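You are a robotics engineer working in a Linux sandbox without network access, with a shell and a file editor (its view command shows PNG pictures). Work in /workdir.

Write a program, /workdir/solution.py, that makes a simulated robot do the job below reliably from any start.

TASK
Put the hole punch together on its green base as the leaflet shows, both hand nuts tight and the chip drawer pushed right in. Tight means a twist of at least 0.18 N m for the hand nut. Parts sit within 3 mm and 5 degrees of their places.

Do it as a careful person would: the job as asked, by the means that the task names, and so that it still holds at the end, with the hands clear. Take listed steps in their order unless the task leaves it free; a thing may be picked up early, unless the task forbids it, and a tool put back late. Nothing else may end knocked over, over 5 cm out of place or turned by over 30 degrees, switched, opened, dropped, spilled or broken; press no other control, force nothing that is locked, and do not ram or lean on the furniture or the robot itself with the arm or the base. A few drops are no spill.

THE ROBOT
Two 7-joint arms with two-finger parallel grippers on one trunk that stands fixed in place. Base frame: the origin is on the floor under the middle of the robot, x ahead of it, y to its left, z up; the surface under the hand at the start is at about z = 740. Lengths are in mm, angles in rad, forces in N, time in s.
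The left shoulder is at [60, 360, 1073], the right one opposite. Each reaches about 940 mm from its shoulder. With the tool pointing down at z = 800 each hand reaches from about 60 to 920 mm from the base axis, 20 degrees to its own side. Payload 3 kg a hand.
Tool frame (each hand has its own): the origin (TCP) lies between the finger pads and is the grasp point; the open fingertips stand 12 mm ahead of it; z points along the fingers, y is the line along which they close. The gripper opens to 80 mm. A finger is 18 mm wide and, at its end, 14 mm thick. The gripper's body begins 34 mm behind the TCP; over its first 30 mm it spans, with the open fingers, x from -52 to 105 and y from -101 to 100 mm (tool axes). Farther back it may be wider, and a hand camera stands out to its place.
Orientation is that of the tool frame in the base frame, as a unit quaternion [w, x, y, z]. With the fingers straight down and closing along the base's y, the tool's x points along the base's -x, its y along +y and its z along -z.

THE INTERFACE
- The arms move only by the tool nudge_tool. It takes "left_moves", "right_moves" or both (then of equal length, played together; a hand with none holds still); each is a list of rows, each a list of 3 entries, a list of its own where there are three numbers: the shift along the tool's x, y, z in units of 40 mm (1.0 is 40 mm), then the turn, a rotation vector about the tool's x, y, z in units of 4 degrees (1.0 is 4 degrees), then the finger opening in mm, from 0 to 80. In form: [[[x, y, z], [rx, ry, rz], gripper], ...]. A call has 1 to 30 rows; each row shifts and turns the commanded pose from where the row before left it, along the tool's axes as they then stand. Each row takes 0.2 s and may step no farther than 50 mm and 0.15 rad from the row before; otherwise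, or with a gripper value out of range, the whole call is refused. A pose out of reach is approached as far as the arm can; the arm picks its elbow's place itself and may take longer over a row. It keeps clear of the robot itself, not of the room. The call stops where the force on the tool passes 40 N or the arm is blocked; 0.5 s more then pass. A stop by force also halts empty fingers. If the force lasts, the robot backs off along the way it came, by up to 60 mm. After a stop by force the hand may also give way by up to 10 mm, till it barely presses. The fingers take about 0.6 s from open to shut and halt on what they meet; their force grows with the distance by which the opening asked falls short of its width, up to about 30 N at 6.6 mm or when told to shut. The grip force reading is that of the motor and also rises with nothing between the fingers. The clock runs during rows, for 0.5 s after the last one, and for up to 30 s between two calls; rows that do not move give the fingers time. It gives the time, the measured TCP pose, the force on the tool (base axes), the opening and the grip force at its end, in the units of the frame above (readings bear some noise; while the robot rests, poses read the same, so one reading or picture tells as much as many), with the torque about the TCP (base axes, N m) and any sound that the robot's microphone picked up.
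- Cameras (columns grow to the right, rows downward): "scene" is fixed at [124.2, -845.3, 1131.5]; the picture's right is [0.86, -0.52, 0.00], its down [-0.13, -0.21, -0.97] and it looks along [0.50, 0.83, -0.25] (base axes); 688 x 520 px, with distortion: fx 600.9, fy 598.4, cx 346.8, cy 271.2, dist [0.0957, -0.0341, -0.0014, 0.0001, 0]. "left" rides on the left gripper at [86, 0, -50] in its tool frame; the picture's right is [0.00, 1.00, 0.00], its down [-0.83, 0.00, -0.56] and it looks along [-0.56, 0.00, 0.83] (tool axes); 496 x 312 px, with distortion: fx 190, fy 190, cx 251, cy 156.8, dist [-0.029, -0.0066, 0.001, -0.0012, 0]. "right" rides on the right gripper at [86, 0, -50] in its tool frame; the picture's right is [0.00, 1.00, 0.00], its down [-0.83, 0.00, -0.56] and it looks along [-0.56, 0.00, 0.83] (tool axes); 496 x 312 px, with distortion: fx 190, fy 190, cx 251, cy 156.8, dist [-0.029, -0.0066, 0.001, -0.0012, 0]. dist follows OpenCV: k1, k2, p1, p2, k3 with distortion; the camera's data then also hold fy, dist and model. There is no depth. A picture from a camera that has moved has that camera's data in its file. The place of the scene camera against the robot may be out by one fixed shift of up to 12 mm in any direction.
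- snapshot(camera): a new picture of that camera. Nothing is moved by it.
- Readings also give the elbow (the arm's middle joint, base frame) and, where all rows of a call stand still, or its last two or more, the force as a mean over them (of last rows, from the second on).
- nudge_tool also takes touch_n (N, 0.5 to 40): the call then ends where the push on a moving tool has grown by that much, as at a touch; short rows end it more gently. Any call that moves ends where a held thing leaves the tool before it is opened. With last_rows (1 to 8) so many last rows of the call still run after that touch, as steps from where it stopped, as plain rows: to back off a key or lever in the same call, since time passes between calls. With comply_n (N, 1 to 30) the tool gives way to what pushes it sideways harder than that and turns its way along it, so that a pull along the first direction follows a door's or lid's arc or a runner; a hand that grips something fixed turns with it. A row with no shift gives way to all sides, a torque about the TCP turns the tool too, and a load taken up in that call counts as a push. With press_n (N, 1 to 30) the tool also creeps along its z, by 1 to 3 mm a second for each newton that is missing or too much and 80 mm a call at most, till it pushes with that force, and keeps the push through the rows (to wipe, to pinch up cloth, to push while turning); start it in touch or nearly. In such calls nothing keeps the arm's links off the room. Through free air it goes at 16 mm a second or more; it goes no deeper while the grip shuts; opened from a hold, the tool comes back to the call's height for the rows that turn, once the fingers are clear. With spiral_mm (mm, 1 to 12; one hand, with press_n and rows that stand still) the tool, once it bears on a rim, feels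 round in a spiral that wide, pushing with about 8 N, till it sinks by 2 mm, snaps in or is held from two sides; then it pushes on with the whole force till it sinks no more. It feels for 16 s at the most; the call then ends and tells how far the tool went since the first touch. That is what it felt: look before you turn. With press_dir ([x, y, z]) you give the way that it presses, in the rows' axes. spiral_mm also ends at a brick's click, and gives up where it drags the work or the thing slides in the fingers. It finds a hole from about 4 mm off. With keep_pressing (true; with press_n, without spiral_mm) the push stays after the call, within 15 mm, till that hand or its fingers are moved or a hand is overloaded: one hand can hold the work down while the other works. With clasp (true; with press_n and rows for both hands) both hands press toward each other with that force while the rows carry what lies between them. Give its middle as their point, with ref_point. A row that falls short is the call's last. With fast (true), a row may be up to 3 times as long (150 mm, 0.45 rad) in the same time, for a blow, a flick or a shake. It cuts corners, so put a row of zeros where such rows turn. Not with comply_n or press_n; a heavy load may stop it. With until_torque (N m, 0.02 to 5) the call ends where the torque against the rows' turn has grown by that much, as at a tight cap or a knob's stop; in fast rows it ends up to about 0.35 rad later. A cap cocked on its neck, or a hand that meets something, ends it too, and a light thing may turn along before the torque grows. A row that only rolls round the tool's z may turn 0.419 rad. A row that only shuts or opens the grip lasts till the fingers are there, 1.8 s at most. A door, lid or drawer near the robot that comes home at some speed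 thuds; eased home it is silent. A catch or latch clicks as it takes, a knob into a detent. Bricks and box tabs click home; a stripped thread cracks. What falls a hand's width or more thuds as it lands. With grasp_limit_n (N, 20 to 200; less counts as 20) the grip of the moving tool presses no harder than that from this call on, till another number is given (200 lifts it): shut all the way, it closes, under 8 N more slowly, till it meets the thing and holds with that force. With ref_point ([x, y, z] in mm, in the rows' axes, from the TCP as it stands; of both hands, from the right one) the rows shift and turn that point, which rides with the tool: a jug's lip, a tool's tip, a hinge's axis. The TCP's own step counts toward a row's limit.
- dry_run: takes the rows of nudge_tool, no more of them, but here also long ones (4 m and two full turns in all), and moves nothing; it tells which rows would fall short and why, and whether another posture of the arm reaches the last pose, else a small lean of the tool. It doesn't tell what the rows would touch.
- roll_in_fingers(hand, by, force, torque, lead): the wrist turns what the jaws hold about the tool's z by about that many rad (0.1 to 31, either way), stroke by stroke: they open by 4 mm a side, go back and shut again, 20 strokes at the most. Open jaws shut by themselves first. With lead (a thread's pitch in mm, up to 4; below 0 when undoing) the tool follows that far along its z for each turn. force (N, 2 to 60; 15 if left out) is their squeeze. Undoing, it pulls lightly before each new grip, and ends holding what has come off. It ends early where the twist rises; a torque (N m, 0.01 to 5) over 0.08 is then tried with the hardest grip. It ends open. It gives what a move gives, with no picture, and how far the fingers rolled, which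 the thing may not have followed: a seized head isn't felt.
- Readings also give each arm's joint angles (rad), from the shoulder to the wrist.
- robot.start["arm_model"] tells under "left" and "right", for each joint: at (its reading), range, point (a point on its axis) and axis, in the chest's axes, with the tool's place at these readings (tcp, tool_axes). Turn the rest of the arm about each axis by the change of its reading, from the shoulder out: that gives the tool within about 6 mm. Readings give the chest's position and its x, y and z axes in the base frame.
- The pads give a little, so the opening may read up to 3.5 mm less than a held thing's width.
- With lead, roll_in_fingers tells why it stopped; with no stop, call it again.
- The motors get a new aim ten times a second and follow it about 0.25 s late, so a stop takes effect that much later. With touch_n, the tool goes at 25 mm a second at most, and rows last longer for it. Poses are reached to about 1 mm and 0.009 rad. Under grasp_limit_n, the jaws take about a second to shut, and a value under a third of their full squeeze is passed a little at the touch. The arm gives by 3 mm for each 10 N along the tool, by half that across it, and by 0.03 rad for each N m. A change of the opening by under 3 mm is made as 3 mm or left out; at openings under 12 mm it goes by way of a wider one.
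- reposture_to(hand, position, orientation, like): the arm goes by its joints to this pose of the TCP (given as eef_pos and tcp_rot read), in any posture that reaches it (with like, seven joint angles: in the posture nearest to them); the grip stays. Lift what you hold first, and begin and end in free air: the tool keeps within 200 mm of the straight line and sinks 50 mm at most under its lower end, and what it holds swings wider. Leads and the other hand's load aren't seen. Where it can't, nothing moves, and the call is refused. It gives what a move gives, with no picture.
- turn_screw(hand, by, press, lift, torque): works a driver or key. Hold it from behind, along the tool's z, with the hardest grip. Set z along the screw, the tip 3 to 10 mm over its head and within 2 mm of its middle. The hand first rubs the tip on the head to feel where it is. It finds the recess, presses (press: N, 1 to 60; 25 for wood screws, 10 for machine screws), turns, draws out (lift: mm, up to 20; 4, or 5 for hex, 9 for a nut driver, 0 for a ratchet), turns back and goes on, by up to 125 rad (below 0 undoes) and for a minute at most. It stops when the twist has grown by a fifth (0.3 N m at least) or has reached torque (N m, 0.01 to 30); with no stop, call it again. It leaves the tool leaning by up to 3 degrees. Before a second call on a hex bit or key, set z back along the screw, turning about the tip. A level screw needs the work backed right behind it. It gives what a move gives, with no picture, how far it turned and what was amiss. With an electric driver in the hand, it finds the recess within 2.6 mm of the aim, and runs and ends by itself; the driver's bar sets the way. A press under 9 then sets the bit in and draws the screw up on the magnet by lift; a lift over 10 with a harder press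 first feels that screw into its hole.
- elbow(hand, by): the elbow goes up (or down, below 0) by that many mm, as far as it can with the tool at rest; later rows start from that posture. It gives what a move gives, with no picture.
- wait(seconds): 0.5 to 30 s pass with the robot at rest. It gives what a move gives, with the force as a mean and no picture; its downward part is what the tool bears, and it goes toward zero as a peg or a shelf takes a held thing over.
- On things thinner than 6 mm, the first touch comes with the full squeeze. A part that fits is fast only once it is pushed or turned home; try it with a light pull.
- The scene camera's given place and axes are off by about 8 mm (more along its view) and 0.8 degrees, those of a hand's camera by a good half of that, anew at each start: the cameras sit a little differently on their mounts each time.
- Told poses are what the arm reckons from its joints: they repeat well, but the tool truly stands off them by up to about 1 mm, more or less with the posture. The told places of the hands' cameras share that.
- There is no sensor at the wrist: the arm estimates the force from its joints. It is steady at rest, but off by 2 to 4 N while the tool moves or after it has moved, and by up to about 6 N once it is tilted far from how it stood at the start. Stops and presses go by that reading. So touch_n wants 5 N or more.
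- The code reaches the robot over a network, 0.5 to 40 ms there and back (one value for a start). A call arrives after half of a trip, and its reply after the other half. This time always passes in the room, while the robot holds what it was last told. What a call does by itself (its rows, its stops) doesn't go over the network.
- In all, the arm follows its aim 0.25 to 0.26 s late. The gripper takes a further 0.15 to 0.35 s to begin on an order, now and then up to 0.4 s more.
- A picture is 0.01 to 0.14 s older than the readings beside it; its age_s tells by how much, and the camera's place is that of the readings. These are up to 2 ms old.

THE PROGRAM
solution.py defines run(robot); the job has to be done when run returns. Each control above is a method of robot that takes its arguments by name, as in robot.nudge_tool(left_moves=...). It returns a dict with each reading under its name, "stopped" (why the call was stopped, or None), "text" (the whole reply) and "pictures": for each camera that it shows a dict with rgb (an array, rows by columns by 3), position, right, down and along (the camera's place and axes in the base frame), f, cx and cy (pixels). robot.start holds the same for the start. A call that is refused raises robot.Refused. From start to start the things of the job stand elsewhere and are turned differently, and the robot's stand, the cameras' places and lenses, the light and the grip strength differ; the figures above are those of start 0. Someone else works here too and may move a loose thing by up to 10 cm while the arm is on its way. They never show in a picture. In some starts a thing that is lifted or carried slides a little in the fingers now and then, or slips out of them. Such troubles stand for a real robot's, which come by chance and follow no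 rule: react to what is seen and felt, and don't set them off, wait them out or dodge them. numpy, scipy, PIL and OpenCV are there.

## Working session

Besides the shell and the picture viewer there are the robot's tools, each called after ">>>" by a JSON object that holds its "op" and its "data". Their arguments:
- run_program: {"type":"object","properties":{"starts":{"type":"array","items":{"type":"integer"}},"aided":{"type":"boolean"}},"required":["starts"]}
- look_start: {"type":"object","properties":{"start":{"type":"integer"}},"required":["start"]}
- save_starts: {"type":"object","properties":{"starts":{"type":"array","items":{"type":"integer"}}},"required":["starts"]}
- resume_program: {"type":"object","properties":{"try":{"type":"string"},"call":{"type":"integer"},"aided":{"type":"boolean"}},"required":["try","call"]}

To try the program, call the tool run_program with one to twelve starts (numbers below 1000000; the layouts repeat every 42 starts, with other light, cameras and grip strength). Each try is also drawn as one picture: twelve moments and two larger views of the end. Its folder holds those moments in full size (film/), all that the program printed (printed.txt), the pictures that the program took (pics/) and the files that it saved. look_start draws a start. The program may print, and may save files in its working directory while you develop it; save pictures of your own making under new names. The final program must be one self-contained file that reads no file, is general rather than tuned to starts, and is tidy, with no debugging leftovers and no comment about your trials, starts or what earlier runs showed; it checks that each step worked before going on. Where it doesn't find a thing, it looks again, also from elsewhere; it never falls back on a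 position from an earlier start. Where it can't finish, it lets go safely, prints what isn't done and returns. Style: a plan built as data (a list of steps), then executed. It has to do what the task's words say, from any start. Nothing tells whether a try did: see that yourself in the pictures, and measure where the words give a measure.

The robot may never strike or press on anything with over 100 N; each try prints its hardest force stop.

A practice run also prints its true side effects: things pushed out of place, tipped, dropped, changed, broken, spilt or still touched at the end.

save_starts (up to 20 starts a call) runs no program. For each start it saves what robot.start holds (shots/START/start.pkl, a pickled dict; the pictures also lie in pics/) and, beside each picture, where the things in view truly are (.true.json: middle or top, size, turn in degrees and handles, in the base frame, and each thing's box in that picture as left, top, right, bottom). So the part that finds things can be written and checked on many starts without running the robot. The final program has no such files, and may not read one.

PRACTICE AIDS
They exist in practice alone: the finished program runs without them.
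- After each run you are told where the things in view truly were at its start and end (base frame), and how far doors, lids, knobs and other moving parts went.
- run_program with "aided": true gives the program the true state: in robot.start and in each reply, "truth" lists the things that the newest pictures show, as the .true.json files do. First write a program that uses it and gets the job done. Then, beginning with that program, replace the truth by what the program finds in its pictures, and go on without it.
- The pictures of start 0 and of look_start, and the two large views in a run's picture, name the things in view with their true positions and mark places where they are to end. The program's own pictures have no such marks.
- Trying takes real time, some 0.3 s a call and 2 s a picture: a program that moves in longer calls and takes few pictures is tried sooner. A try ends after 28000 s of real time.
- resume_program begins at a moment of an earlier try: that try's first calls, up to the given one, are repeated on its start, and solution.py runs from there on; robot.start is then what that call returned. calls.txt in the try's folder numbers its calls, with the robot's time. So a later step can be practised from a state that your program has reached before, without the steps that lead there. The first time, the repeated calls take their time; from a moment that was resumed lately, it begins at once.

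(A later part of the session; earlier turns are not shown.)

```bash
cd /workdir && cat src/45_find.py src/50_room.py
```

```text
# ---------------------------------------------------------------- finding things

class Area:
    """A level grid over a part of the table; rows run along x, columns along y."""

    def __init__(self, low, high, step=2.0):
        self.low, self.high, self.step = np.array(low[:2], float), np.array(high[:2], float), step
        self.grid = np.mgrid[low[0]:high[0]:step, low[1]:high[1]:step, 0:1][..., 0].transpose(1, 2, 0).copy()

    def level(self, height):
        return self.grid + height * Z

    def cells(self, points):
        return np.round((points[..., :2] - self.low) / self.step).astype(np.int32)

    def cover(self, image, points, value):
        """Paints the convex hull of the points."""
        cv2.fillConvexPoly(image, cv2.convexHull(np.ascontiguousarray(self.cells(points)[:, ::-1])), value)

    def seen(self, view, colour, height, known):
        """How well each cell at that height goes with the colour in a view, and what the view's word weighs."""
        eye = view.camera[:3, 3]
        local = apply(inverse(view.camera), self.level(height)).astype(np.float32)
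        pixels = view.pixels(local)
        weight = sample(view.open_pixels(), pixels)
        for thing in known:
            for solid in thing.kind.solids:
                corners = apply(thing.pose, solid.corners)
                if corners[:, 2].max() > height:
                    corners[:, 2] = corners[:, 2].clip(height, eye[2] - 10)
                    self.cover(weight, eye + (corners - eye) * (eye[2] - height) / (eye[2] - corners[:, 2:]), 0)
        nearness = 200 / np.sqrt(local[..., 0] ** 2 + local[..., 1] ** 2 + local[..., 2] ** 2)
        return view.likeness(colour, pixels), weight * nearness ** 3

    def blend(self, views, colour, height, known):
        shares, weights = np.array([self.seen(view, colour, height, known) for view in views]).transpose(1, 0, 2, 3)
        return (shares * weights).sum(axis=0) / (weights.sum(axis=0) + 0.02)


def resting(kind, tilt, lift):
    """The pose of a thing that rests with its middle over the origin."""
    pose = spin(X, tilt) @ shift(*-kind.middle)
    return shift(0, 0, TABLE + lift + kind.fringe - apply(pose, kind.points)[:, 2].min()) @ pose


def guesses(kind, views, area, known, count, lifts):
    """The poses at which the kind's cross-section goes best with the colours seen from above."""
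    area = Area(area.low, area.high, 4.0 if kind.radius > 50 else 2.0)
    found, span = [], area.step * np.ceil(kind.radius / area.step + 3)
    around = Area([-span, -span], [span + 1, span + 1], area.step)
    for tilt, lift in itertools.product(kind.lies, lifts):
        rest = resting(kind, tilt, lift)
        top = min(apply(rest, kind.solids[0].corners)[:, 2].max(), TABLE + lift + 46)
        height = apply(rest, kind.middle)[2] - 1.5 if tilt % 180 else top - 2
        shares = area.blend(views, kind.colour, height, known)
        yaws = [0] if kind.round and tilt % 180 == 0 else range(0, 360, 6 if kind.radius > 50 else 12)
        best, best_yaw = np.zeros_like(shares), np.zeros_like(shares)
        for yaw in yaws:
            gaps = Solids([(spin(Z, yaw) @ rest, kind.solids)]).gaps(around.level(height).reshape(-1, 3))
            inside, ring = gaps < 0, (gaps > 1) & (gaps < 3 * area.step)
            stencil = np.float32(inside / inside.sum() - ring / ring.sum()).reshape(around.grid.shape[:2])
            scores = signal.fftconvolve(shares, stencil[::-1, ::-1], "same")
            best_yaw[scores > best] = yaw
            best = np.maximum(best, scores)
        peaks = (best > 0.22) & (best == ndimage.maximum_filter(best, int(kind.radius / area.step) | 1))
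        found += [(score, shift(*place) @ spin(Z, yaw) @ rest)
                  for score, place, yaw in zip(best[peaks], area.grid[peaks], best_yaw[peaks])]
    return [Thing(kind, pose) for _, pose in sorted(found, key=lambda guess: -guess[0])[:count]]


def visible_points(thing, view, others):
    """The pixels of those of the thing's inner points that a view shows, and their share of all."""
    points = apply(thing.pose, thing.kind.core)
    pixels = view.project(points)
    shown = view.shows(pixels) & ~others.crossed(points, view.camera[:3, 3])
    return pixels[shown], shown.mean()


def best_views(thing, views, others, count=4):
    blockers = solids_of(others)
    merits = np.array([visible_points(thing, view, blockers)[1] ** 2 / np.linalg.norm(thing.middle - view.camera[:3, 3])
                       for view in views])
    return [views[i] for i in np.argsort(-merits)[:count] if merits[i] > 0.25 * merits.max()]


def colour_fill(thing, views, others):
    """The share of the thing's place that has its colour; less where it is hardly seen."""
    blockers, filled, weights = solids_of(others), 0.0, 0.2
    for view in views:
        pixels, share = visible_points(thing, view, blockers)
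        weight = share * (200 / np.linalg.norm(thing.middle - view.camera[:3, 3])) ** 2
        if share:
            filled += weight * view.likeness(thing.kind.colour, pixels[None]).mean()
            weights += weight
    return filled / weights


def neighbours(thing, things):
    return [other for other in things if other is not thing
            and np.linalg.norm(other.middle - thing.middle) < other.kind.radius + thing.kind.radius + 70]


def confirm(guess, views, known, spread=(4, 4, 2, 4, 4, 5), reaches=(8, 5, 3, 2)):
    """The guess fitted to the best views; its support then tells both edges and colour."""
    others = neighbours(guess, known)
    thing = fit(guess, best_views(guess, views, others), others, spread, reaches)
    thing.support *= colour_fill(thing, views, others) ** 2
    return thing


def likelier(expected, free):
    """The fit that keeps to what is expected, unless the free one is clearly the better."""
    return free if free.support > 1.25 * expected.support + 0.05 else expected


def rested(thing, views, known):
    """The thing fitted anew as it would rest on a level top, if it is about there or has nothing else to rest on."""
    kind, axis, points = thing.kind, thing.pose[:3, 2], apply(thing.pose, thing.kind.points)
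    alone = kind.round and solids_of(neighbours(thing, known)).gaps(points).min() > 6
    tilt = min(kind.lies, key=lambda tilt: abs(tilt - thing.tilt))
    height = min((apply(resting(kind, tilt, lift), kind.middle)[2] for lift in ([0] if alone else kind.lifts)),
                 key=lambda height: abs(height - thing.middle[2]))
    if not alone and (abs(tilt - thing.tilt) > 10 or not -7 < thing.middle[2] - height < 5):
        return thing
    turn = turn_vector(swing(axis, apply(spin(unit(np.cross(Z, axis)), tilt), Z) if tilt % 180 else Z * np.sign(axis[2])))
    level = Thing(kind, nudged(thing.pose, np.r_[0, 0, height - thing.middle[2], turn], kind.middle))
    level = confirm(level, views, known, (2, 2, 0.1, 0.05, 0.05, 3), (5, 3, 2))
    return level if alone or points[:, 2].min() < TABLE - 2 else likelier(level, thing)


def clashes(thing, things, share=0.15):
    return (solids_of(neighbours(thing, things)).gaps(apply(thing.pose, thing.kind.core)) < 0).mean() > share


def variants(guess, views, known):
    """Those of the guess and its lookalikes that have room and about the right colour, and are worth a fit."""
    kind, others = guess.kind, neighbours(guess, known)
    things = [Thing(kind, guess.pose @ turn) for turn in (np.eye(4), *kind.lookalikes)]
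    fills = np.array([0 if clashes(thing, others, 0.25) else colour_fill(thing, views, others) for thing in things])
    least, most = (0.5, 2 if guess.tilt < 45 else 1) if kind is PIN else (0.35, 5)
    return [things[i] for i in np.argsort(-fills)[:most] if fills[i] > least]


def credit(thing, known):
    """The thing's support, lessened where it would reach into the table or be a nut on its rim.

    That of a pin is also lessened on its tip with nothing to lean on, and among edges of its own colour.
    """
    points = apply(thing.pose, thing.kind.points)
    unlikely = points[:, 2].min() < TABLE - 3.5 or thing.kind is NUT and thing.tilt > 45
    support = thing.support * (0.6 if unlikely else 1)
    if thing.kind is not PIN:
        return support
    alike = [other for other in known if other.kind is not PIN and other.kind.colour == PIN.colour]
    propped = thing.tilt > 45 or solids_of([other for other in known if other not in alike]).gaps(points).min() < 4
    return support * (1 - 0.75 * (solids_of(alike).gaps(points) < 9).mean()) * (1 if propped else 0.3)


def search(kind, views, area, known, count, lifts):
    """Up to so many things of a kind that aren't known yet, the best supported first."""
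    found = []
    for guess in guesses(kind, views, area, known, 100 if kind is PIN else 3 * count + 5, lifts):
        sure = [thing for thing in found if credit(thing, known) > (0.25 if kind is PIN else 0.45)]
        if len(sure) >= count:
            break
        tried, found = found + [confirm(variant, views, known) for variant in variants(guess, views, known + sure)], []
        for thing in sorted(tried, key=lambda thing: -credit(thing, known)):
            if thing.support > 0.05 and not clashes(thing, known + found):
                found.append(thing)
    found = [rested(thing, views, known) for thing in found[:count]]
    return [Thing(kind, thing.pose, credit(thing, known)) for thing in found]


def find_clutter(views, area, known):
    """Stand-ins for the larger things on the table that are no part of the punch.

    Those that reach the back of the area are taken for leaflets on their stands, the others for loaded trays.
    """
    bare = np.zeros(area.grid.shape[:2], np.float32)
    for view in views:
        share, weight = area.seen(view, "table", TABLE, [])
        bare = np.maximum(bare, cv2.blur(share * (weight > 0.03), (3, 3)))
    for thing in known:
        for solid in thing.kind.solids:
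            area.cover(bare, apply(thing.pose, solid.corners), 1)
    covered = ndimage.binary_opening(bare < 0.6, np.ones((11, 11)))
    covered |= ndimage.binary_closing(covered, np.ones((9, 9)))
    labels, count = ndimage.label(covered)
    clutter = []
    for region in (labels == label for label in range(1, count + 1)):
        points = area.grid[region][:, :2]
        if region[-1].any():
            columns = np.flatnonzero(region.any(axis=0))
            front = area.grid[region.argmax(axis=0)[columns], columns]
            nearest = front[front[:, 0] <= np.percentile(front[:, 0], 60), :2]
            line = cv2.fitLine(np.float32(nearest), cv2.DIST_L1, 0, 0.01, 0.01)[:, 0]
            pose = shift(*line[2:], TABLE) @ spin(Z, bearing(line) % 180 - 180)
            local = apply(inverse(pose), front)
            ends = local[np.abs(local[:, 1]) < 20, 0]
            sides = ends.min() - 4, ends.max() + 4
            sheet, lip = box(sides, (0, 340), (-100, 5), "steel"), box(sides, (-3, 30), (0, 16), "steel")
            sheet.pose = spin(X, 55) @ sheet.pose
            clutter.append(Thing(Kind("leaflet", [sheet, lip], pitch=30), pose))
        elif len(points) * area.step ** 2 > 1500:
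            middle, size, yaw = cv2.minAreaRect(np.float32(points))
            tiers = [box(*np.outer(np.maximum(np.array(size) - inset, 10), [-0.5, 0.5]), (0, height), "steel")
                     for inset, height in ((6, 8), (44, 33))]
            clutter.append(Thing(Kind("tray", tiers, pitch=30), shift(*middle, TABLE) @ spin(Z, yaw)))
    return clutter


# ---------------------------------------------------------------- room to move

def skin(solids, pitch):
    """Points on the faces of these solids."""
    points = np.concatenate([solid.filling(pitch) for solid in solids])
    return points[Solids([(np.eye(4), solids)]).gaps(points) > -0.1]


BODY = skin([box((-21, 21), (-103, 103), (-47, -33)), box((-33, 33), (-103, 103), (-110, -47)),
             box((-54, -28), (-20, 20), (-83, -45)), box((77, 113), (-20, 20), (-86, -45)),
             box((30, 95), (-12, 12), (-135, -72)), rod(0, 0, 100, (-170, -110))], 7)
FINGER = skin([box((-9.5, 9.5), (0, 15.5), (-4, 12)), box((-10, 10), (0, 21), (-13, -4)),
               box((-11, 11), (0, 27), (-36, -13))], 2.5)
BALL = unit(skin([box((-1, 1), (-1, 1), (-1, 1))], 0.6))


def fingers(opening):
    finger = FINGER + Y * opening / 2
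    return np.concatenate([finger, finger * [1, -1, 1]])


def spread_over(poses, points):
    return points @ poses[:, :3, :3].transpose(0, 2, 1) + poses[:, None, :3, 3]


def forearms(arm, joints):
    """Points on the wrist and the forearm, for each posture."""
    points = arm.forward(joints)[1]
    elbow, wrist = points[:, None, 3], points[:, None, 5]
    return np.concatenate([wrist + share * (elbow - wrist) + radius * BALL
                           for share, radius in ((0, 80), (0.2, 75), (0.45, 60), (0.7, 60))], axis=1)


class Relief:
    """The height of what stands on the table, widened by each of the margins."""
    LOW, SIZE = np.array([200, -800]), np.array([1000, 1600])

    def __init__(self, things):
        self.tops = np.zeros((*self.SIZE, len(MARGINS)), np.float32)
        for thing in things:
            corner, tops = thing.tops
            low, high = np.maximum(corner - self.LOW, 0), np.minimum(corner - self.LOW + tops.shape[:2], self.SIZE)
            if (high > low).all():
                window = self.tops[low[0]:high[0], low[1]:high[1]]
                skip = low - corner + self.LOW
                np.maximum(window, tops[skip[0]:, skip[1]:][:len(window), :window.shape[1]], out=window)

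    def shortfall(self, points):
        """For each set of points and each margin: how far the set would have to rise to be clear."""
        cells = (points[..., :2] - self.LOW + 0.5).astype(int).clip(0, self.SIZE - 1)
        return (self.tops[cells[..., 0], cells[..., 1]] - np.float32(points[..., 2:] - TABLE)).max(axis=-2)

    def room(self, points):
        """For each set of points: how many of the margins it keeps."""
        return (self.shortfall(points) < 0).sum(axis=-1)

    def clearings(self, points):
        """For each set of points: its least level distance from anything that stands on the table."""
        free = ndimage.distance_transform_edt(self.tops[::4, ::4, 1] <= 0) * 4
        cells = ((points[..., :2] - self.LOW) / 4 + 0.5).astype(int).clip(0, np.array(free.shape) - 1)
        return free[cells[..., 0], cells[..., 1]].min(axis=-1)


def arch(start, end, points, relief, winding=0):
    """A path from start to end that takes the tool's points over everything in between."""
    line = np.array([start, *interpolate(start, end, 35, winding)])
    level = (line[:, 2, 3] + relief.shortfall(spread_over(line, points))[:, -1]).max() + 12
    line[:, 2, 3] = line[:, 2, 3].clip(level)
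    return [*interpolate(start, line[0], 35), *line, line[-1], *interpolate(line[-1], end, 25), end]
```

```bash
cd /workdir && cat src/70_motion.py
```

```text
# ---------------------------------------------------------------- getting about and looking

# Places of the camera: to the right of the base, behind it and above the table; then yaw and lean.
SURVEY = {
    "right": [(20, -200, 220, 0, 20), (0, -100, 170, 0, -15), (100, 0, 190, 80, 5), (20, 110, 220, 170, 22),
              (300, 30, 230, 90, 15), (250, -200, 220, 0, 20), (430, -170, 250, 0, 20), (330, 60, 240, -60, 10)],
    "left": [(-20, -200, 220, 0, 20), (0, -100, 170, 0, -15), (-100, 0, 190, -80, 5), (-20, 110, 220, -170, 22),
             (-300, 30, 230, -90, 15), (-250, -200, 230, 0, 15), (-200, 0, 240, 60, 10)],
}
AROUND = [(0, -90, 210, 0, -5), (90, 20, 200, 80, 0), (-90, 20, 200, -80, 0)]
FRONT = [(45, -140, 175, 15, -15), (-45, -140, 175, -15, -15)]
PERCHES = (28, 34, 57)


class Scout(Bench):
    """Moves the hands about the table and keeps track of what is on it."""

    def __init__(self, hands):
        super().__init__(hands)
        self.just_seen = []

    def high_poses(self, hand, pose):
        """Poses high up and well within reach, in the same direction from the shoulder; the last ones without the lean."""
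        out = unit((pose[:3, 3] - hand.arm.shoulder) * [1, 1, 0])
        return [placed(turned, hand.arm.shoulder * [1, 1, 0] + out * reach + Z * max(1000, pose[2, 3]))
                for turned in (pose, swing(pose[:3, 2], -Z) @ pose) for reach in (480, 640)]

    def glide(self, hand, target, joints, points, relief):
        """Goes over everything to the target if the arm gets there in about that posture; else gives None.

        A load is safest when it is kept low, so with one any roomy posture will do.
        """
        for winding in (0, 1, -1):
            path = arch(hand.pose, target, points, relief, winding)
            passed = hand.arm.track(hand.joints, path)
            if passed is None or relief.room(forearms(hand.arm, passed)).min() == 0:
                continue
            roomy = hand.arm.room(passed)[-1] > 0.4 and relief.room(forearms(hand.arm, passed[-1:]) - 50 * Z)[0] > 3
            if joints is None or np.abs(passed[-1] - joints).max() < 0.7 or hand.load and roomy:
                return hand.follow(path)
        return None

    def travel(self, hand, target, joints=None):
        """Takes a hand and its load to the target, with the other hand out of the way; tells whether it got there."""
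        for other in self.hands:
            if other is not hand:
                self.park(other)
        return self.go(hand, target, joints)

    def go(self, hand, target, joints=None):
        points = np.concatenate([BODY, fingers(hand.width), fingers(max(hand.opening, hand.width)),
                                 *([apply(hand.load.pose, hand.load.kind.points)] if hand.load else [])])
        relief = Relief(self.things)
        joints = hand.arm.postures(target[None])[0][0] if joints is None else joints
        arrived = self.glide(hand, target, joints, points, relief)
        if arrived is None:
            note("reposture", hand.side, hand.joints, joints)  #D
            if all(self.glide(hand, high, None, points, relief) is None for high in self.high_poses(hand, hand.pose)):
                hand.rise(max(10, 950 - hand.pose[2, 3]))
            for high in self.high_poses(hand, target):
                if arrived is None and not hand.stopped:
                    way_in = hand.arm.track(joints, arch(high, target, points, relief)[::-1])
                    if way_in is not None and hand.reposture(high, way_in[-1]):
                        arrived = self.glide(hand, target, None, points, relief)
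        if not arrived or distance(hand.pose, target) > 3: note("travel", arrived, hand.stopped, hand.pose[:3, 3], target[:3, 3])  #D
        return bool(arrived) and distance(hand.pose, target) < 8

    def park(self, hand):
        parked = shift(380, np.sign(hand.arm.shoulder[1]) * 480, 1080) @ DOWN
        if distance(hand.pose, parked) > 40:
            self.go(hand, parked)

    def look_from(self, hand, centre, places):
        """Pictures from places around a point of the table, as near to them as the arm gets."""
        views, relief, hand.opening = [], Relief(self.things), 80.0
        for right, back, height, yaw, lean in places:
            tool = shift(centre[0] + back, centre[1] - right, TABLE + height) @ spin(Z, yaw) @ spin(Y, lean) @ DOWN
            tool = tool @ shift(*-hand.mount[:3, 3])
            inward = unit((hand.arm.shoulder - tool[:3, 3]) * [1, 1, 0])
            tools = np.array([shift(*inward * way) @ tool for way in range(0, 300, 15)])
            tools[:, 2, 3] += (relief.shortfall(spread_over(tools, np.r_[BODY, fingers(80)]))[:, -1] + 15).clip(0)
            joints, slack = hand.arm.postures(tools)
            usable = np.flatnonzero((slack > 0.12) & (relief.room(forearms(hand.arm, joints)) == len(MARGINS)))
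            if len(usable) and self.travel(hand, tools[usable[0]], joints[usable[0]]):
                views.append(hand.look())
        return views

    def look_all_over(self, centre):
        return [view for hand in reversed(self.hands) for view in self.look_from(hand, centre, SURVEY[hand.side])]

    def whole_table(self):
        return Area(self.base.pose[:3, 3] - [330, 570, 0], self.base.pose[:3, 3] + [300, 560, 0])

    def find_base(self, views):
        """The base, as well as cameras that aren't calibrated yet can tell, with its slot toward the robot."""
        guessed = guesses(BASE, views, Area((350, -450), (950, 450)), [], 3, BASE.lifts)
        found = [confirm(guess, views, [], (8, 8, 0, 0, 0, 5)) for guess in guessed]
        if not found:
            return None
        pose = max(found, key=lambda base: base.support).pose
        pose[2, 3] = TABLE
        return Thing(BASE, pose if pose[0, 1] > 0 else pose @ spin(Z, 180))

    def survey(self, _step):
        views = [hand.look() for hand in self.hands]
        for _ in range(3):
            guess = self.find_base(views)
            centre = guess.middle if guess else np.array([620, 0, TABLE])
            views = self.look_all_over(centre)
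            for hand in self.hands:
                hand.learn_table([view for view in views if view.hand is hand])
            guess = self.find_base(views)
            if guess and np.linalg.norm((guess.middle - centre)[:2]) < 40:
                self.base = calibrate(guess, views)
                note("base", self.base.pose[:3, 3], bearing(self.base.pose[:3, 0]), self.base.support)  #D
                if self.base.support > 0.2:
                    self.things = [self.base]
                    return self.take_stock(views, self.whole_table(), first=True, least=0.08)
        raise Unfinished("the green base was not found")

    def refit(self, thing, views, others, spread=(2, 2, 0.7, 2, 2, 4), least=LEAST_SUPPORT):
        """The thing where the views show it now, or None if it is no longer about there."""
        seen = rested(confirm(thing, views, others, spread), views, others)
        note("  refit", thing.kind.name, "%.2f" % seen.support, seen.middle, seen.middle - thing.middle, "tilt %.0f" % seen.tilt)  #D
        return seen if seen.support > least * thing.kind.plainness else None

    def sits(self, kind, seat, views, others, least=LEAST_SUPPORT):
        """Whether the views show a thing of that kind in the seat."""
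        seen = confirm(Thing(kind, seat), views, others, (1, 1, 1.5, 1.5, 1.5, 1), (6, 3, 2))
        note("  sits", kind.name, "%.2f" % seen.support, seen.middle, seen.middle - apply(seat, kind.middle), "tilt %.0f" % seen.tilt)  #D
        off, (near, level) = seen.middle - apply(seat, kind.middle), FITTING[kind].within
        in_place = np.linalg.norm(off) < near and abs(off[2]) < level and seen.tilt < 7
        return in_place and seen.support > least * kind.plainness and likelier(seen, self.stuck(kind, seat, views, others)) is seen

    def stuck(self, kind, seat, views, others):
        """That mishap at the seat which the views support best."""
        mishaps = [Thing(kind, seat @ mishap) for mishap in FITTING[kind].mishaps]
        return max((confirm(mishap, views, others, (1, 1, 1, 3, 3, 5), (6, 3, 2)) for mishap in mishaps),
                   key=lambda thing: thing.support, default=Thing(kind, seat))

    def shown(self, thing, views):
        """How many times over the nearer views show the thing."""
        blockers = solids_of(neighbours(thing, self.things))
        return sum(visible_points(thing, view, blockers)[1] for view in views
                   if np.linalg.norm(thing.middle - view.camera[:3, 3]) < 330)

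    def missing(self, kind):
        return STOCK[kind] - sum(thing.kind is kind and not self.doubted(thing) for thing in self.things)

    def take_stock(self, views, area, first=False, least=LEAST_SUPPORT):
        """Checks the loose things that the views show well, and looks in the area for all that are missing."""
        before = list(self.things)
        for thing in self.loose():
            if self.shown(thing, views) > 1.2:
                self.replace(thing, self.refit(thing, views, self.without(thing), least=0.7 * least))
        for kind in STOCK:
            if first and kind is NUT:
                self.things += find_clutter(views, area, self.things)
            if kind in FITTING and not first and not any(self.free_seats(FITTING[other]) for other in kinds_before(kind)):
                self.look_at_seats(FITTING[kind], views, least)
            on_base = Area(self.base.middle - [50, 115, 0], self.base.middle + [50, 115, 0])
            for where, lifts in [(area, kind.lifts)] + [(on_base, PERCHES)] * (kind in FITTING and not first):
                if self.missing(kind) > 0:
                    found = search(kind, views, where, self.things, self.missing(kind), lifts)
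                    note("  found", kind.name, self.missing(kind), lifts, *[(t.middle.round(), round(t.support, 2)) for t in found])  #D
                    self.things += [thing for thing in found if thing.support > least]
        self.just_seen = self.without(*before)

    def look_at_seats(self, step, views, least):
        """Takes note of parts that sit in seats thought to be free, or that have got stuck there."""
        kind = step.kind
        for seat in self.free_seats(step):
            there = next((thing for thing in self.loose(kind) if np.linalg.norm(thing.middle - apply(seat, kind.middle)) < 10), None)
            others = self.without(there)
            if not there and self.missing(kind) <= 0:
                continue
            if self.sits(kind, seat, views, others, least):
                self.enter_seated(there, kind, seat)
                continue
            stuck = self.stuck(kind, seat, views, others)
            note("  stuck", kind.name, "%.2f" % stuck.support, stuck.middle, "tilt %.0f" % stuck.tilt)  #D
            if stuck.support > max(1.5 * LEAST_SUPPORT, 0.9 * there.support if there else 0):
                self.replace(there, stuck)

    def nearest_hand(self, point):
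        return min(self.hands, key=lambda hand: np.linalg.norm(hand.arm.shoulder - point))

    def look_around(self, point, places=AROUND, forget=None):
        note("look_around", point)  #D
        views = self.look_from(self.nearest_hand(point), point, places)
        self.replace(forget, None)
        self.take_stock(views, Area(point - 170, point + 170))

    def look_afresh(self, thing):
        """Looks for a thing around its place as if it had never been seen."""
        self.look_around(thing.middle, forget=thing)

    def look_for(self, kind):
        """Looks all over the table for a missing part, from ever other places and with ever less doubt."""
        views = []
        for offset, least in (((0, 0, 0), LEAST_SUPPORT), ((-90, 70, 0), 0.08), ((40, -80, 0), 0.055)):
            note("look_for", kind.name)  #D
            views += self.look_all_over(self.base.middle + offset)
            self.take_stock(views, self.whole_table(), least=least)
            if self.missing(kind) <= 0 or not all(map(self.doubted, self.loose(kind))):
                break

    def check_row(self):
        """Looks at the pins and springs from the front; those that are gone from their seats are looked for."""
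        views, places, count = [], [FRONT, AROUND], len(self.seated)
        for kind, least in ((PIN, 0.07), (SPRING, LEAST_SUPPORT)):
            for thing in self.uncovered(kind):
                while thing in self.seated and not (views and self.sits(kind, thing.pose, views, self.without(thing), least)):
                    if places:
                        views += self.look_from(self.nearest_hand(self.base.middle), self.base.middle, places.pop(0))
                    else:
                        self.replace(thing, None)
        if len(self.seated) < count:
            self.take_stock(views, Area(self.base.middle - 200, self.base.middle + 200))
```

```bash
cd /workdir && cat src/80_job.py; cat rv.py t6.py
```

```text
# ---------------------------------------------------------------- the work

HOVER = 42.0
TOUCH = 8.0
STANDOFF = 4.0
FEELING_GIVE = 1.2
THREAD_PITCH = 1.25
FREE_QUARTER_TURNS = 22
TIGHT_TORQUES = [0.35] * 8 + [0.29] * 4 + [0.24] * 4


class Job(Scout):
    """Carries out the steps of the plan."""

    def sight(self, thing, way):
        """Brings the hand over a thing. Gives the thing as it lies now, or None if it isn't about there."""
        hand, sure, self.just_seen = way.take.hand, thing in self.just_seen, []
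        hand.opening = way.take.opening
        if not self.travel(hand, shift(z=HOVER) @ way.take.tool, way.take.joints):
            hand.misses.append(way.take.tool)
            return None
        views = [hand.look()]
        seen = self.refit(way.thing, views, self.without(thing))
        if seen and np.linalg.norm(seen.middle - thing.middle) < 5:
            return squared(seen)
        return way.thing if sure or self.shown(thing, views) < 0.3 else None

    def take(self, thing, way):
        """Grips a thing, which becomes the hand's load if that works."""
        hand, hold, seen = way.take.hand, way.hold, self.sight(thing, way)
        if not seen:
            return self.look_afresh(thing)
        tool = seen.pose @ hold.tool
        if distance(tool, way.take.tool) > 1 and not stances([hand], shift(z=0.5) @ tool[None], hold.width, Relief(self.without(thing))):
            note("  no longer clear")  #D
            return self.replace(thing, seen)
        hand.follow([shift(z=24) @ tool] * 2)
        hand.follow([shift(z=height) @ tool for height in (22, 15, 8, 3, 0, 0)], touch_n=TOUCH)
        note("  at grip", hand.pose[:3, 3] - tool[:3, 3], hand.stopped[:20])  #D
        if distance(hand.pose, tool) < 2.5:
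            slip = apply(inverse(tool), hand.pose[:3, 3]) * [1, 0, 1]
            hand.grip(0)
            note("  width", hand.width, hand.force)  #D
            if hold.width - 5 < hand.width < hold.width + 4 or hold.use == "lift" and hand.width > 2:
                hand.load = Thing(thing.kind, shift(*-slip) @ inverse(hold.tool))
                return self.replace(thing, None)
            hand.grip(way.take.opening)
        hand.misses.append(tool)
        hand.rise(HOVER)
        return self.look_afresh(thing)

    def in_hand(self, load, view):
        """The load as the view shows it between the fingers. How far off it is, a small one shows poorly."""
        now = Thing(load.kind, view.tool @ load.pose)
        others, grip = neighbours(now, self.things), view.tool @ shift(z=6)
        ray = placed(swing(Z, now.middle - view.camera[:3, 3]), grip[:3, 3])
        near = fit(now, [view], others, (1.2, 1.2, 0.2, 0.3, 0.3, 1.5), (6, 3, 2), ray)
        seen = likelier(near, fit(now, [view], others, (2, 0.5, 2, 1, 5, 1), (12, 8, 5, 3, 2), grip))
        note("  in hand %.2f" % seen.support, "" if seen is near else "FREE(%.2f)" % near.support, (inverse(view.tool) @ seen.pose)[:3, 3] - load.pose[:3, 3], turn_vector(inverse(view.tool) @ seen.pose @ inverse(load.pose)))  #D
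        return Thing(load.kind, inverse(view.tool) @ seen.pose) if seen.support > LEAST_SUPPORT else load

    def correction(self, kind, view, point, *blockers):
        """How the part of the punch that the view shows near a point stands off its known place."""
        known = next(thing for thing in (self.base, *self.seated) if thing.kind is kind)
        others = neighbours(known, self.things) + list(blockers)
        seen = fit(known, [view], others, (0.8, 0.8, 0.4, 0.1, 0.1, 0.3), (4, 2), shift(*point))
        note("  correction %.2f" % seen.support, apply(seen.pose @ inverse(known.pose), point) - point)  #D
        return seen.pose @ inverse(known.pose) if seen.support > LEAST_SUPPORT else np.eye(4)

    def line_up(self, hand, goal, step):
        """Brings the load to the goal."""
        load, kind, aim = hand.load, hand.load.kind, goal
        marks = np.array([0 * Z] if kind.round else [hole.pose[:3, 3] for hole in kind.holes] or kind.solids[0].corners)
        for attempt in range(6):
            if not hand.load:
                break
            if step.by_sight and attempt < 2:
                view = hand.look()
                hand.load = self.in_hand(load, view)
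                aim = self.correction(step.on, view, goal[:3, 3], Thing(kind, view.tool @ hand.load.pose)) @ goal
            now = hand.pose @ hand.load.pose
            if kind.round:
                aim = placed(swing(now[:3, 2], aim[:3, 2]) @ now, aim[:3, 3])
            errors = apply(aim, marks) - apply(now, marks)
            note("  off", errors[np.linalg.norm(errors, axis=1).argmax()], "%.1f" % angle_between(now[:3, 2], aim[:3, 2]))  #D
            if np.hypot(*errors.T[:2]).max() < step.play * (1 + attempt / 6) and np.abs(errors[:, 2]).max() < 1 \
                    and angle_between(now[:3, 2], aim[:3, 2]) < 2.5:
                break
            hand.ease(aim @ inverse(hand.load.pose))

    def push_in(self, hand, step, depth):
        """Pushes the load straight in, and feels for the hole if it stops on its rim; tells whether it got in."""
        inward, start = self.base.pose[:3, :3] @ step.way, hand.pose
        rim, doubt = STANDOFF + step.rim, 2.3 + step.reserve
        hand.follow([shift(*inward * way_in) @ start for way_in in (2, 4, 6, *np.arange(depth, 6.5, -4)[::-1], depth)], touch_n=step.force)
        gone = (hand.pose[:3, 3] - start[:3, 3]) @ inward
        note("  insert", "%.1f of %.1f" % (gone, depth), hand.pose[:3, 3] - start[:3, 3], hand.force, hand.stopped[30:90])  #D
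        if hand.load and abs(gone - rim) < doubt and inward[2]:
            hand.feel_in(inward)
            gone = (hand.pose[:3, 3] - start[:3, 3]) @ inward - FEELING_GIVE
            note("  feel", "%.1f" % gone, hand.pose[:3, 3] - start[:3, 3], hand.force, hand.stopped[30:90])  #D
        if gone > max(rim + doubt, depth - 3.5):
            return True
        hand.slide(shift(*inward * ((start[:3, 3] - hand.pose[:3, 3]) @ inward)) @ hand.pose, 5)
        return False

    def insert(self, hand, way):
        """Brings the load into its seat; tells whether it got in."""
        step = FITTING[way.thing.kind]
        depth = STANDOFF + step.mouth + step.reserve - (way.give.tool[2, 3] - (way.goal @ way.hold.tool)[2, 3])
        before = shift(*self.base.pose[:3, :3] @ step.way * -(step.mouth + STANDOFF)) @ way.goal
        if not self.travel(hand, before @ inverse(hand.load.pose), way.give.joints):
            return False
        for _ in range(step.tries):
            if hand.load:
                self.line_up(hand, before, step)
            if hand.load: truth(hand, step.kind, hand.pose @ hand.load.pose, way.goal)  #D
            if hand.load and self.push_in(hand, step, depth):
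                return True
        return False

    def drag(self, hand, way):
        hand.rise(2)
        hand.slide(shift(*(way.goal - way.thing.pose)[:3, 3]) @ hand.pose, 8, touch_n=2 * TOUCH)
        return hand.rise(-2)

    def put_down(self, hand, stance):
        arrived = self.travel(hand, shift(z=22) @ stance.tool, stance.joints)
        if arrived:
            hand.follow([shift(z=height) @ stance.tool for height in (15, 8, 3, 0, 0)], touch_n=TOUCH)
        return arrived

    def move(self, thing, way, fits):
        """Takes a thing to its seat or to another place, and sees where it ends."""
        note("MOVE", thing.kind.name, "fit" if fits else way.hold.use, way.take.hand.side, thing.middle, "->", way.goal[:3, 3], "w", way.hold.width, way.take.opening, way.give.opening, "cost %.0f %.0f %.0f" % (way.hold.cost, way.take.cost, way.give.cost))  #D
        hand = way.take.hand
        self.take(thing, way)
        if not hand.load:
            return
        if way.hold.use == "drag":
            done = self.drag(hand, way)
        else:
            done = hand.rise(HOVER) and hand.load and (self.insert(hand, way) if fits else self.put_down(hand, way.give))
        if not hand.load:
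            hand.rise(HOVER)
            self.look_around(hand.pose[:3, 3])
        elif done:
            self.let_go(hand, way.give.opening, way.goal if fits else None)
        else:
            hand.misses.append(way.give.tool)
            self.get_rid_of(hand)
        if fits:
            self.check_row()

    def get_rid_of(self, hand):
        """Puts the load down in a free place, from where it can be taken afresh."""
        note("get rid")  #D
        relief, kind, hold = Relief(self.things), hand.load.kind, Hold(inverse(hand.load.pose), hand.width, 0, "lift")
        hand.rise(15)
        for tilt, first in itertools.product(kind.lies[:2], (0, 60, 120)):
            places = free_places(kind, tilt, self.base, relief)[first:first + 60]
            stance = len(places) and stances([hand], letting_go(places, kind, hold), hold.width, relief).get(hand)
            if not hand.load or stance and self.put_down(hand, stance):
                break
        if hand.load:
            self.let_go(hand, min(hold.width + 14, 80), None)
        else:
            self.look_around(hand.pose[:3, 3])

    def let_go(self, hand, opening, seat):
        """Opens, draws back and looks where the load has ended."""
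        left, hand.load = Thing(hand.load.kind, hand.pose @ hand.load.pose), None
        hand.grip(opening)
        hand.rise(HOVER)
        views = [hand.look()]
        if seat is not None and self.sits(left.kind, seat, views, self.things):
            self.enter_seated(None, left.kind, seat)
        elif seat is not None:
            self.things.append(Thing(left.kind, seat))
            self.look_around(left.middle, FRONT + AROUND)
        elif seen := self.refit(left, views, self.things, (4, 4, 3, 4, 4, 8)):
            self.things.append(seen)
        else:
            self.things.append(left)
            self.look_afresh(left)
        truth(hand, left.kind, self.things[-1].pose, None)  #D

    def fit(self, step):
        """Fills the step's seats, after any earlier seats that have come free again."""
        dead_ends = 0
        for _ in range(8 + 5 * len(step.seats)):
            for kind in kinds_before(step.kind):
                if self.free_seats(FITTING[kind]):
                    self.fit(FITTING[kind])
            dump_state(self, self.number)  #D
            if not self.free_seats(step):
                return
            if all(map(self.doubted, self.loose(step.kind))):
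                self.look_for(step.kind)
            choice = self.free_seats(step) and self.loose(step.kind) and self.next_move(step)
            if choice:
                self.move(*choice)
            elif self.free_seats(step):
                dead_ends += 1 if self.loose(step.kind) else 2
                if dead_ends > 4:
                    raise Unfinished(f"no {step.kind.name} was found in a place where it can be taken")
                for part in self.loose(step.kind):
                    self.nearest_hand(part.middle).misses.append(part.pose)
                    self.look_around(part.middle, forget=part if dead_ends > 1 else None)
        raise Unfinished(f"a {step.kind.name} would not go in")

    def make_room(self, _step):
        for kind in (NUT, SPRING, PIN, BAR, DRAWER):
            for _ in range(2 * STOCK[kind]):
                choice = next(((part, way) for part in self.loose(kind) if (way := self.early_move(part))), None)
                if choice is None:
                    break
                self.move(*choice, fits=False)

    def tighten(self, step):
        for seat in self.seats(step):
            nut = min((thing for thing in self.seated if thing.kind is NUT), key=lambda nut: distance(nut.pose, seat))
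            if not any(self.screw_down(nut, seat) for _ in range(2)):
                raise Unfinished("a hand nut would not go tight")
            self.enter_seated(nut, NUT, seat)

    def screw_down(self, nut, seat):
        """Turns a nut by quarter turns across the row, where the fingers clear the posts; tells whether it is tight.

        It is tight once it has stood the torque twice running. Weak fingers slip first, so later strokes ask for less.
        """
        strokes = np.array([[seat @ shift(z=19) @ spin(Z, middle + side) @ DOWN for side in (45, 30, 0, -45)] for middle in (0, 180)])
        options = []
        for hand, stroke in itertools.product(self.hands, strokes):
            joints, slack = hand.arm.postures(stroke)
            merit = slack.min().clip(max=0.45) - np.linalg.norm(hand.arm.shoulder - seat[:3, 3]) / 2000
            options.append((merit - (np.ptp(joints[:, 6]) > 2), hand, stroke, joints))
        _, hand, stroke, joints = max(options, key=lambda option: option[0])
        hand.opening = 42.0
        if not self.travel(hand, shift(z=30) @ stroke[2], joints[2]):
            return False
        wide, narrow, across, _ = self.correction(BASE, hand.look(), seat[:3, 3]) @ stroke
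        hand.slide(across, 8, touch_n=2 * TOUCH)
        for _ in range(FREE_QUARTER_TURNS):
            hand.roll_to(wide)
            hand.follow([wide, *(wide @ spin(Z, angle) for angle in range(0, 91, 15))], [hand.opening] + [0] * 7)
            note("  stroke", hand.width, hand.force, hand.torque[2], hand.stopped[:40])  #D
        held = 0
        for torque in TIGHT_TORQUES:
            hand.roll_to(narrow)
            hand.follow([narrow] * 2)
            held = held + 1 if hand.twist(65, torque, THREAD_PITCH) else 0
            note("  twist", held, "%.0f" % wrapped(heading(narrow) - heading(hand.pose)), hand.stopped[:60])  #D
            if held == 2:
                break
        hand.roll_to(across)
        hand.rise(HOVER)
        down = held == 2 and self.sits(NUT, seat, [hand.look()], self.without(nut), 0.04)
        return down or held == 2 and self.sits(NUT, seat, self.look_from(hand, seat[:3, 3], AROUND), self.without(nut), 0.04)

    def push_home(self, step):
        """Pushes on the end of the drawer's handle with shut fingers, harder if the drawer stays short."""
        seat = self.seats(step)[0]
        drawer = next(thing for thing in self.seated if thing.kind is DRAWER)
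        inward = seat[:3, 1]
        ends = np.array([seat @ shift(0, -58, 15) @ spin(X, 10) @ spin(Z, yaw) @ DOWN for yaw in (90, 270)])
        options = stances(self.hands, ends, 2, Relief(self.without(drawer)))
        hand = min(options, key=lambda hand: options[hand].cost, default=self.nearest_hand(seat[:3, 3]))
        end = options[hand].tool if options else ends[0]
        note("push", options and options[hand].cost)  #D
        for force in (15, 25, 38):
            hand.opening = 0.0
            if self.travel(hand, shift(*-inward * 42) @ end):
                hand.slide(shift(*inward * force / 3) @ end, 4, touch_n=force)
            short = (end[:3, 3] - hand.pose[:3, 3]) @ inward
            note("  pushed", short, hand.force, hand.stopped[:30])  #D
            hand.slide(shift(*-inward * 30) @ hand.pose, 15)
            hand.opening = 80.0
            hand.rise(HOVER)
            seen = fit(Thing(DRAWER, seat), [hand.look()], self.without(drawer), (2, 2, 0.5, 0.3, 0.3, 1))
            note("  drawer", seen.support, seen.pose[:3, 3] - seat[:3, 3])  #D
            truth(hand, DRAWER, seat, seat)  #D
            if short < 1.5 and seen.support > LEAST_SUPPORT and distance(seen.pose, seat) < 2.5:
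                return self.enter_seated(drawer, DRAWER, seat)
        raise Unfinished("the chip drawer stays short of its place")

    def stand_clear(self):
        for hand in self.hands:
            if hand.load:
                self.get_rid_of(hand)
            self.park(hand)


def run(robot):
    job = Job([Hand(robot, side) for side in SIDES])
    first = load_state(job)  #D
    for number, step in enumerate(PLAN):
        if number < first: continue  #D
        job.number = number  #D
        try:
            dump_state(job, number)  #D
            note("STEP", step.words)  #D
            getattr(job, step.action)(step)
        except Exception as trouble:
            note("UNFINISHED", trouble, _tb.format_exc())  #D
            print(f"Not done, because {trouble}:", "; ".join(step.words for step in PLAN[number:]))
            break
    job.stand_clear()
from vis import *
import re,os
globals().update({k:v for k,v in S.__dict__.items() if k[0]!='_'})
class Run:
    def __init__(s,name,cal=True):
        s.d='runs/'+name; s.L=dev.readlog(s.d); r=R(); r.start=s.L[0][2]
        for side in SIDES:
            if side not in r.start['pictures']: r.start['pictures'][side]=next(x[2]['pictures'][x[1]['camera']] for x in s.L if x[0]=='snapshot')
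        s.H={k:Hand(r,k) for k in SIDES}
        for k,c in pickle.load(open(s.d+'/cal.pkl','rb')).items(): s.H[k].offset,s.H[k].mount,s.H[k].table_tint=c
        s.states=sorted(int(f[6:-4]) for f in os.listdir(s.d) if f.startswith('state_'))
        s.notes=[(int(l.split()[0]),l) for l in open(s.d+'/notes.txt') if l[0].isdigit()]
        if int(name[:3])<=31 and cal:
            for h in s.H.values(): h.offset,h.mount=np.eye(4),h.told_mount
            s.base=calibrate(s.job(34).base,[s.view(i) for i in range(3,35) if s.L[i][0]=='snapshot'])
    def view(s,i):
        while s.L[i][0]!='snapshot': i-=1
        c=s.L[i][1]['camera']; h=s.H[c]
        h.read(next(x[2] for x in s.L[i::-1] if c+'_width' in x[2]))
        return View(s.L[i][2]['pictures'][c],h)
    def job(s,i):
        st=pickle.load(open(s.d+'/state_%d.pkl'%max(n for n in s.states if n<=i),'rb')); j=Job(list(s.H.values()))
        for n,p,seated,so in st['things']:
            t=Thing(KIND.get(n) or Kind(n,[Solid(*x) for x in so],pitch=30),p); j.things.append(t)
            if seated: j.seated.append(t)
            if n=='base': j.base=t
        return j
    def true(s,i): return s.L[i][2].get('truth',[])
    def hovers(s,kind):
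        out=[]
        for (n,l),(m,k) in zip(s.notes,s.notes[1:]):
            if 'MOVE '+kind in l:
                m=next(m for m,k in s.notes if m>n and 'refit' in k)
                p=np.array(re.search(r'\[(.*?)\]',l)[1].split(),float); j=s.job(n)
                t=min([t for t in j.things if t.kind.name==kind],key=lambda t:np.linalg.norm(t.middle-p)); out.append((m,t,j.without(t)))
        return out
    def held(s,kind):
        """(call, estimated middle, truth) at each line-up's end"""
        out=[]; cur=None
        for (n,l),(m,k) in zip(s.notes,s.notes[1:]):
            if 'MOVE' in l: cur=l
            if 'TRUE' in l and 'insert' in k and 'MOVE '+kind in cur:
                a,b=re.findall(r'\[(.*?)\]',l)[:2]; out.append((n,np.array(b.split(),float),np.array(a.split(','),float),float(l.split()[-1])))
        return out
from rv import *
r=Run('046_start169')
for i in range(225,382):
    n,k,x=r.L[i]
    if n=='roll_in_fingers' and i<300:
        s=k['hand']; print(i,s,x[s+'_eef_pos'],x[s+'_ft_torque'],x[s+'_width'],(x['stopped'] or '')[:50],'|',[l for l in x['text'].split('\n') if 'roll' in l or 'twist' in l][0][:200])
print(r.L[246][2]['text'])
```

```bash
cd /workdir && export OMP_NUM_THREADS=1 OPENBLAS_NUM_THREADS=1 && sh nt.sh 048_start179 500 700 "refit|sits" | tail -30; ls runs/048_start179 | grep state | tr '\n' ' '; cat nt.sh; cat stuck.py; sed -n 95,189p src/15_solids.py
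```

```text
540 off [-0.2 0.1 0.6] 0.3
541 insert 24.2 of 25.0 [ -0.3 0. -24.2] [ 0.6 -0.1 -0.5] 
544 STEP start the chip drawer in its slot
544 look_around [ 786.9 -349.3 748. ]
551 look_around [ 786.7 -348.9 747.8]
557 stuck chip drawer 0.00 [577.9 49.6 750.1] tilt 0
557 found chip drawer 1 (0, 8) (([ 787., -349., 748.]), 0.55)
557 found chip drawer 1 (28, 34, 57)
557 look_for chip drawer
588 stuck chip drawer 0.00 [577.9 49.6 750.1] tilt 0
588 found chip drawer 1 (0, 8)
588 found chip drawer 1 (28, 34, 57)
588 look_for chip drawer
624 stuck chip drawer 0.00 [577.9 49.6 750.1] tilt 0
624 found chip drawer 1 (0, 8)
624 found chip drawer 1 (28, 34, 57)
624 look_for chip drawer
660 stuck chip drawer 0.00 [577.9 49.6 750.1] tilt 0
660 found chip drawer 1 (0, 8)
660 found chip drawer 1 (28, 34, 57)
660 look_around [ 786.3 -348.7 748. ]
667 stuck chip drawer 0.00 [577.9 49.6 750.1] tilt 0
667 found chip drawer 1 (0, 8) (([ 787., -349., 748.]), 0.56)
667 found chip drawer 1 (28, 34, 57)
667 look_for chip drawer
698 stuck chip drawer 0.00 [577.9 49.6 750.1] tilt 0
698 found chip drawer 1 (0, 8)
698 found chip drawer 1 (28, 34, 57)
698 look_for chip drawer
700 travel True [399.6 101.3 894.8] [396.7 101.5 892.4]
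state_0.pkl state_145.pkl state_154.pkl state_165.pkl state_179.pkl state_193.pkl state_217.pkl state_231.pkl state_34.pkl state_363.pkl state_385.pkl state_405.pkl state_427.pkl state_448.pkl state_45.pkl state_471.pkl state_488.pkl state_507.pkl state_530.pkl state_544.pkl state_551.pkl state_557.pkl state_60.pkl state_667.pkl state_77.pkl state_777.pkl state_96.pkl # nt.sh RUN from to [grep -v pattern]
awk -v a=$2 -v b=$3 '$1>=a && $1<=b' runs/$1/notes.txt | grep -vE "stroke|reposture${4:+|$4}" | sed 's/array//g; s/  */ /g' | cut -c1-150
from vis import *
globals().update({k:v for k,v in S.__dict__.items() if k[0]!='_'})
def loadk(f): return [Thing(KIND.get(n) or Kind(n,so,pitch=30),p) for n,p,so in pickle.load(open(f,'rb'))]
def top(K,t,r,sc,label):
    h=Relief(K).tops[...,0]; own=Relief([t]).tops[...,0]
    im=cv2.applyColorMap(np.uint8(np.sqrt(h.clip(0,120)/120)*255),cv2.COLORMAP_VIRIDIS)[...,::-1].copy(); im[own>0]=(255,80,80)
    c=(t.middle[:2]-Relief.LOW).astype(int); im=cv2.getRectSubPix(im,(2*r,2*r),(float(c[1]),float(c[0])))[::-1,::-1]
    im=cv2.resize(im,None,fx=sc,fy=sc,interpolation=cv2.INTER_AREA); cv2.putText(im,label,(2,12),0,.45,(255,255,255)); return im
if __name__=='__main__':
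    ims=[]; names=sys.argv[3:]
    for f in sorted(glob.glob('v/stuck_*'),key=lambda f:int(f.split('_')[1])):
        K=loadk(f)
        if K[0].kind.name.split()[0] in names: ims.append(top(K[1:],K[0],int(sys.argv[1]),float(sys.argv[2]),f[8:-4]))
    dev.tile(ims,1400//(ims[0].shape[1]+2),'v/a.png')
        lookalikes: turns in its frame that hardly change its look from above; fringe: how much larger it is than it looks;
        headroom: how far the hands keep above it; plainness: how much more plainly than other things it shows."""
        self.lookalikes, self.fringe, self.headroom, self.plainness = lookalikes, fringe, headroom, plainness
        self.name, self.solids, self.holes, self.lies, self.lifts = name, solids, holes, lies, lifts
        self.round = all(solid.round and not solid.pose[:2, 3].any() for solid in solids)
        self.colour = solids[0].colour
        self.points = np.concatenate([solid.filling(pitch) for solid in solids])
        cores = [apply(solid.pose, apply(inverse(solid.pose), solid.filling(pitch)) * (1 - 1.2 / solid.half).clip(0.3))
                 for solid in solids if solid.colour == self.colour]
        self.core = np.random.default_rng(0).permutation(np.concatenate(cores))[:120]
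        self.middle = (self.points.min(axis=0) + self.points.max(axis=0)) / 2
        self.radius = np.linalg.norm(self.points - self.middle, axis=1).max()
        rims = [hole.edges(pitch) for hole in holes]
        rims = [rim[rim[:, 3, 2] > 0.5] * [[1], [1], [-1], [1]] for rim in rims]
        edges = [solid.edges(pitch) for solid in solids] + rims
        self.edges = np.concatenate(edges)
        self.edge_colours = np.repeat([solid.colour for solid in (*solids, *holes)], [len(e) for e in edges])
        self.rim = np.arange(len(self.edges)) >= len(self.edges) - sum(map(len, rims))

    def keep_edges(self, chosen):
        self.edges, self.edge_colours, self.rim = self.edges[chosen], self.edge_colours[chosen], self.rim[chosen]


@dataclass(eq=False)
class Thing:
    kind: Kind
    pose: np.ndarray
    support: float = 0.0

    @property
    def middle(self):
        return apply(self.pose, self.kind.middle)

    @property
    def tilt(self):
        return angle_between(self.pose[:3, 2], Z)

    def tops(self):
        """The corner of the thing's footprint, and its height over the table for every square millimetre and margin."""
        points = apply(self.pose, self.kind.points)
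        low, high = points.min(axis=0).astype(int) - MARGINS[-1] - 1, points.max(axis=0).astype(int) + MARGINS[-1] + 3
        above = np.mgrid[low[0]:high[0], low[1]:high[1], high[2]:high[2] + 1].reshape(3, -1).T
        depth = high[2] - TABLE
        heights = depth * (1 - solids_of([self]).entries(above, above - depth * Z))
        heights = (heights + self.kind.headroom * (heights > 0)).reshape(high[:2] - low[:2]).astype(np.float32)
        radii = np.hypot(*np.mgrid[-MARGINS[-1]:MARGINS[-1] + 1, -MARGINS[-1]:MARGINS[-1] + 1])
        return low[:2], np.dstack([cv2.dilate(heights, np.uint8(radii <= margin)) for margin in MARGINS])


def solids_of(things):
    return Solids([(thing.pose, thing.kind.solids) for thing in things])


def tipped(degrees, height):
    """Turns to four sides about a point on the part's axis."""
    return [shift(z=height) @ spin(axis, degrees) @ shift(z=-height) for axis in (X, -X, Y, -Y)]


REVERSED = [spin(Z, 180)]
ROW = [(x, -10) for x in (-48, -16, 16, 48)]
STUDS = [(-78, 12), (78, 12)]
POSTS = [(-32, 12), (32, 12)]

BASE = Kind("base", [box((-107.8, 107.8), (-44.8, 44.8), (0.4, 28), "green"),
                     *[rod(x, y, 8, (28, 70), "steel") for x, y in STUDS]],
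            [rod(x, y, 8, (20, 28), "green") for x, y in ROW], pitch=5, lifts=(0,), lookalikes=REVERSED)
DIE = Kind("die plate", [box((-90, 90), (-22, 22), (0, 6), "slate")],
           [*[rod(x, y, 6.4, (0, 6), "slate") for x, y in ROW], *[rod(x, y, 8.6, (0, 6), "slate") for x, y in STUDS]],
           lookalikes=REVERSED)
SPACER = Kind("spacer", [rod(0, 0, 20, (0, 5), "yellow")], [rod(0, 0, 8.6, (0, 5), "yellow")],
              pitch=2.5, lifts=(0, 8, 16))
GUIDE = Kind("guide block", [box((-90, 90), (-22, 22), (0, 18), "steel"),
                             *[rod(x, y, 8, (18, 70), "steel") for x, y in POSTS]],
             [*[rod(x, y, 12.8, (14, 18), "steel") for x, y in ROW],
              *[rod(x, y, 8.6, (0, 18), "steel") for x, y in STUDS]], lookalikes=REVERSED)
NUT = Kind("hand nut", [rod(0, 0, 28, (0, 16), "black")], [rod(0, 0, 8, (0, 16), "black")],
           pitch=3, lies=(0, 90), lookalikes=tipped(22, 8))
SPRING = Kind("spring", [rod(0, 0, 11.3, (0.6, 25.4), "yellow")], pitch=2.5, lies=(0, 90), fringe=0.5, headroom=3.5, plainness=1.6)
PIN = Kind("pin", [rod(0, 0, 13.5, (40.4, 48.7), "steel"), rod(0, 0, 5.7, (1.6, 40.4), "steel"),
                   rod(0, 0, 4.4, (0.6, 1.6), "steel")],
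           pitch=2.5, lies=(84, 0, 180), lookalikes=tipped(12, 44.5), fringe=0.2, headroom=2)
BAR = Kind("press bar", [box((-62, 62), (-11, 11), (0, 12), "red"),
                         *[box((x - 10, x + 10), (11, 31), (0, 12), "red") for x, _ in POSTS],
                         rod(0, 0, 15, (12, 23), "black"), rod(0, 0, 35, (23, 38), "black")],
           [rod(x, 22, 8.6, (0, 12), "red") for x, _ in POSTS])
DRAWER = Kind("chip drawer", [box((-63, 63), (-20, 47), (0, 16), "blue"), box((-12, 12), (-46, -20), (0, 16), "blue")])
BOARD = Kind("board", [box((-88, 88), (-68, 68), (0, 8), "wood"), box((-82, 82), (34, 58), (8, 28), "wood"),
                       *[rod(x, 0, 6, (8, 20), "steel") for x in (-66, -22, 22, 66)],
                       *[rod(x, -46, 12, (8, 16), "wood") for x in (-66, -22)]],
             [rod(x, 46, 7, (8, 28), "wood") for x in (-66, -22, 22, 66)], pitch=5, lifts=(0,), lookalikes=REVERSED)
REST = Kind("slat rest", [*[box((-51, 51), (y - 6, y + 6), (0, 4), "wood") for y in (-62, 62)],
                          *[box((x - 5, x + 5), (-68, 68), (0, 8), "wood") for x in (-56, 56)]], pitch=5, lifts=(0,))
PADS = Kind("pads", [box((-9.47, 9.47), (y, y + 7.74), (-4.74, 9.33), "black") for y in (-48.74, 41)], pitch=0.4)
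PADS.keep_edges(np.abs(PADS.edges[:, 0, 1]) > 42.5)
```

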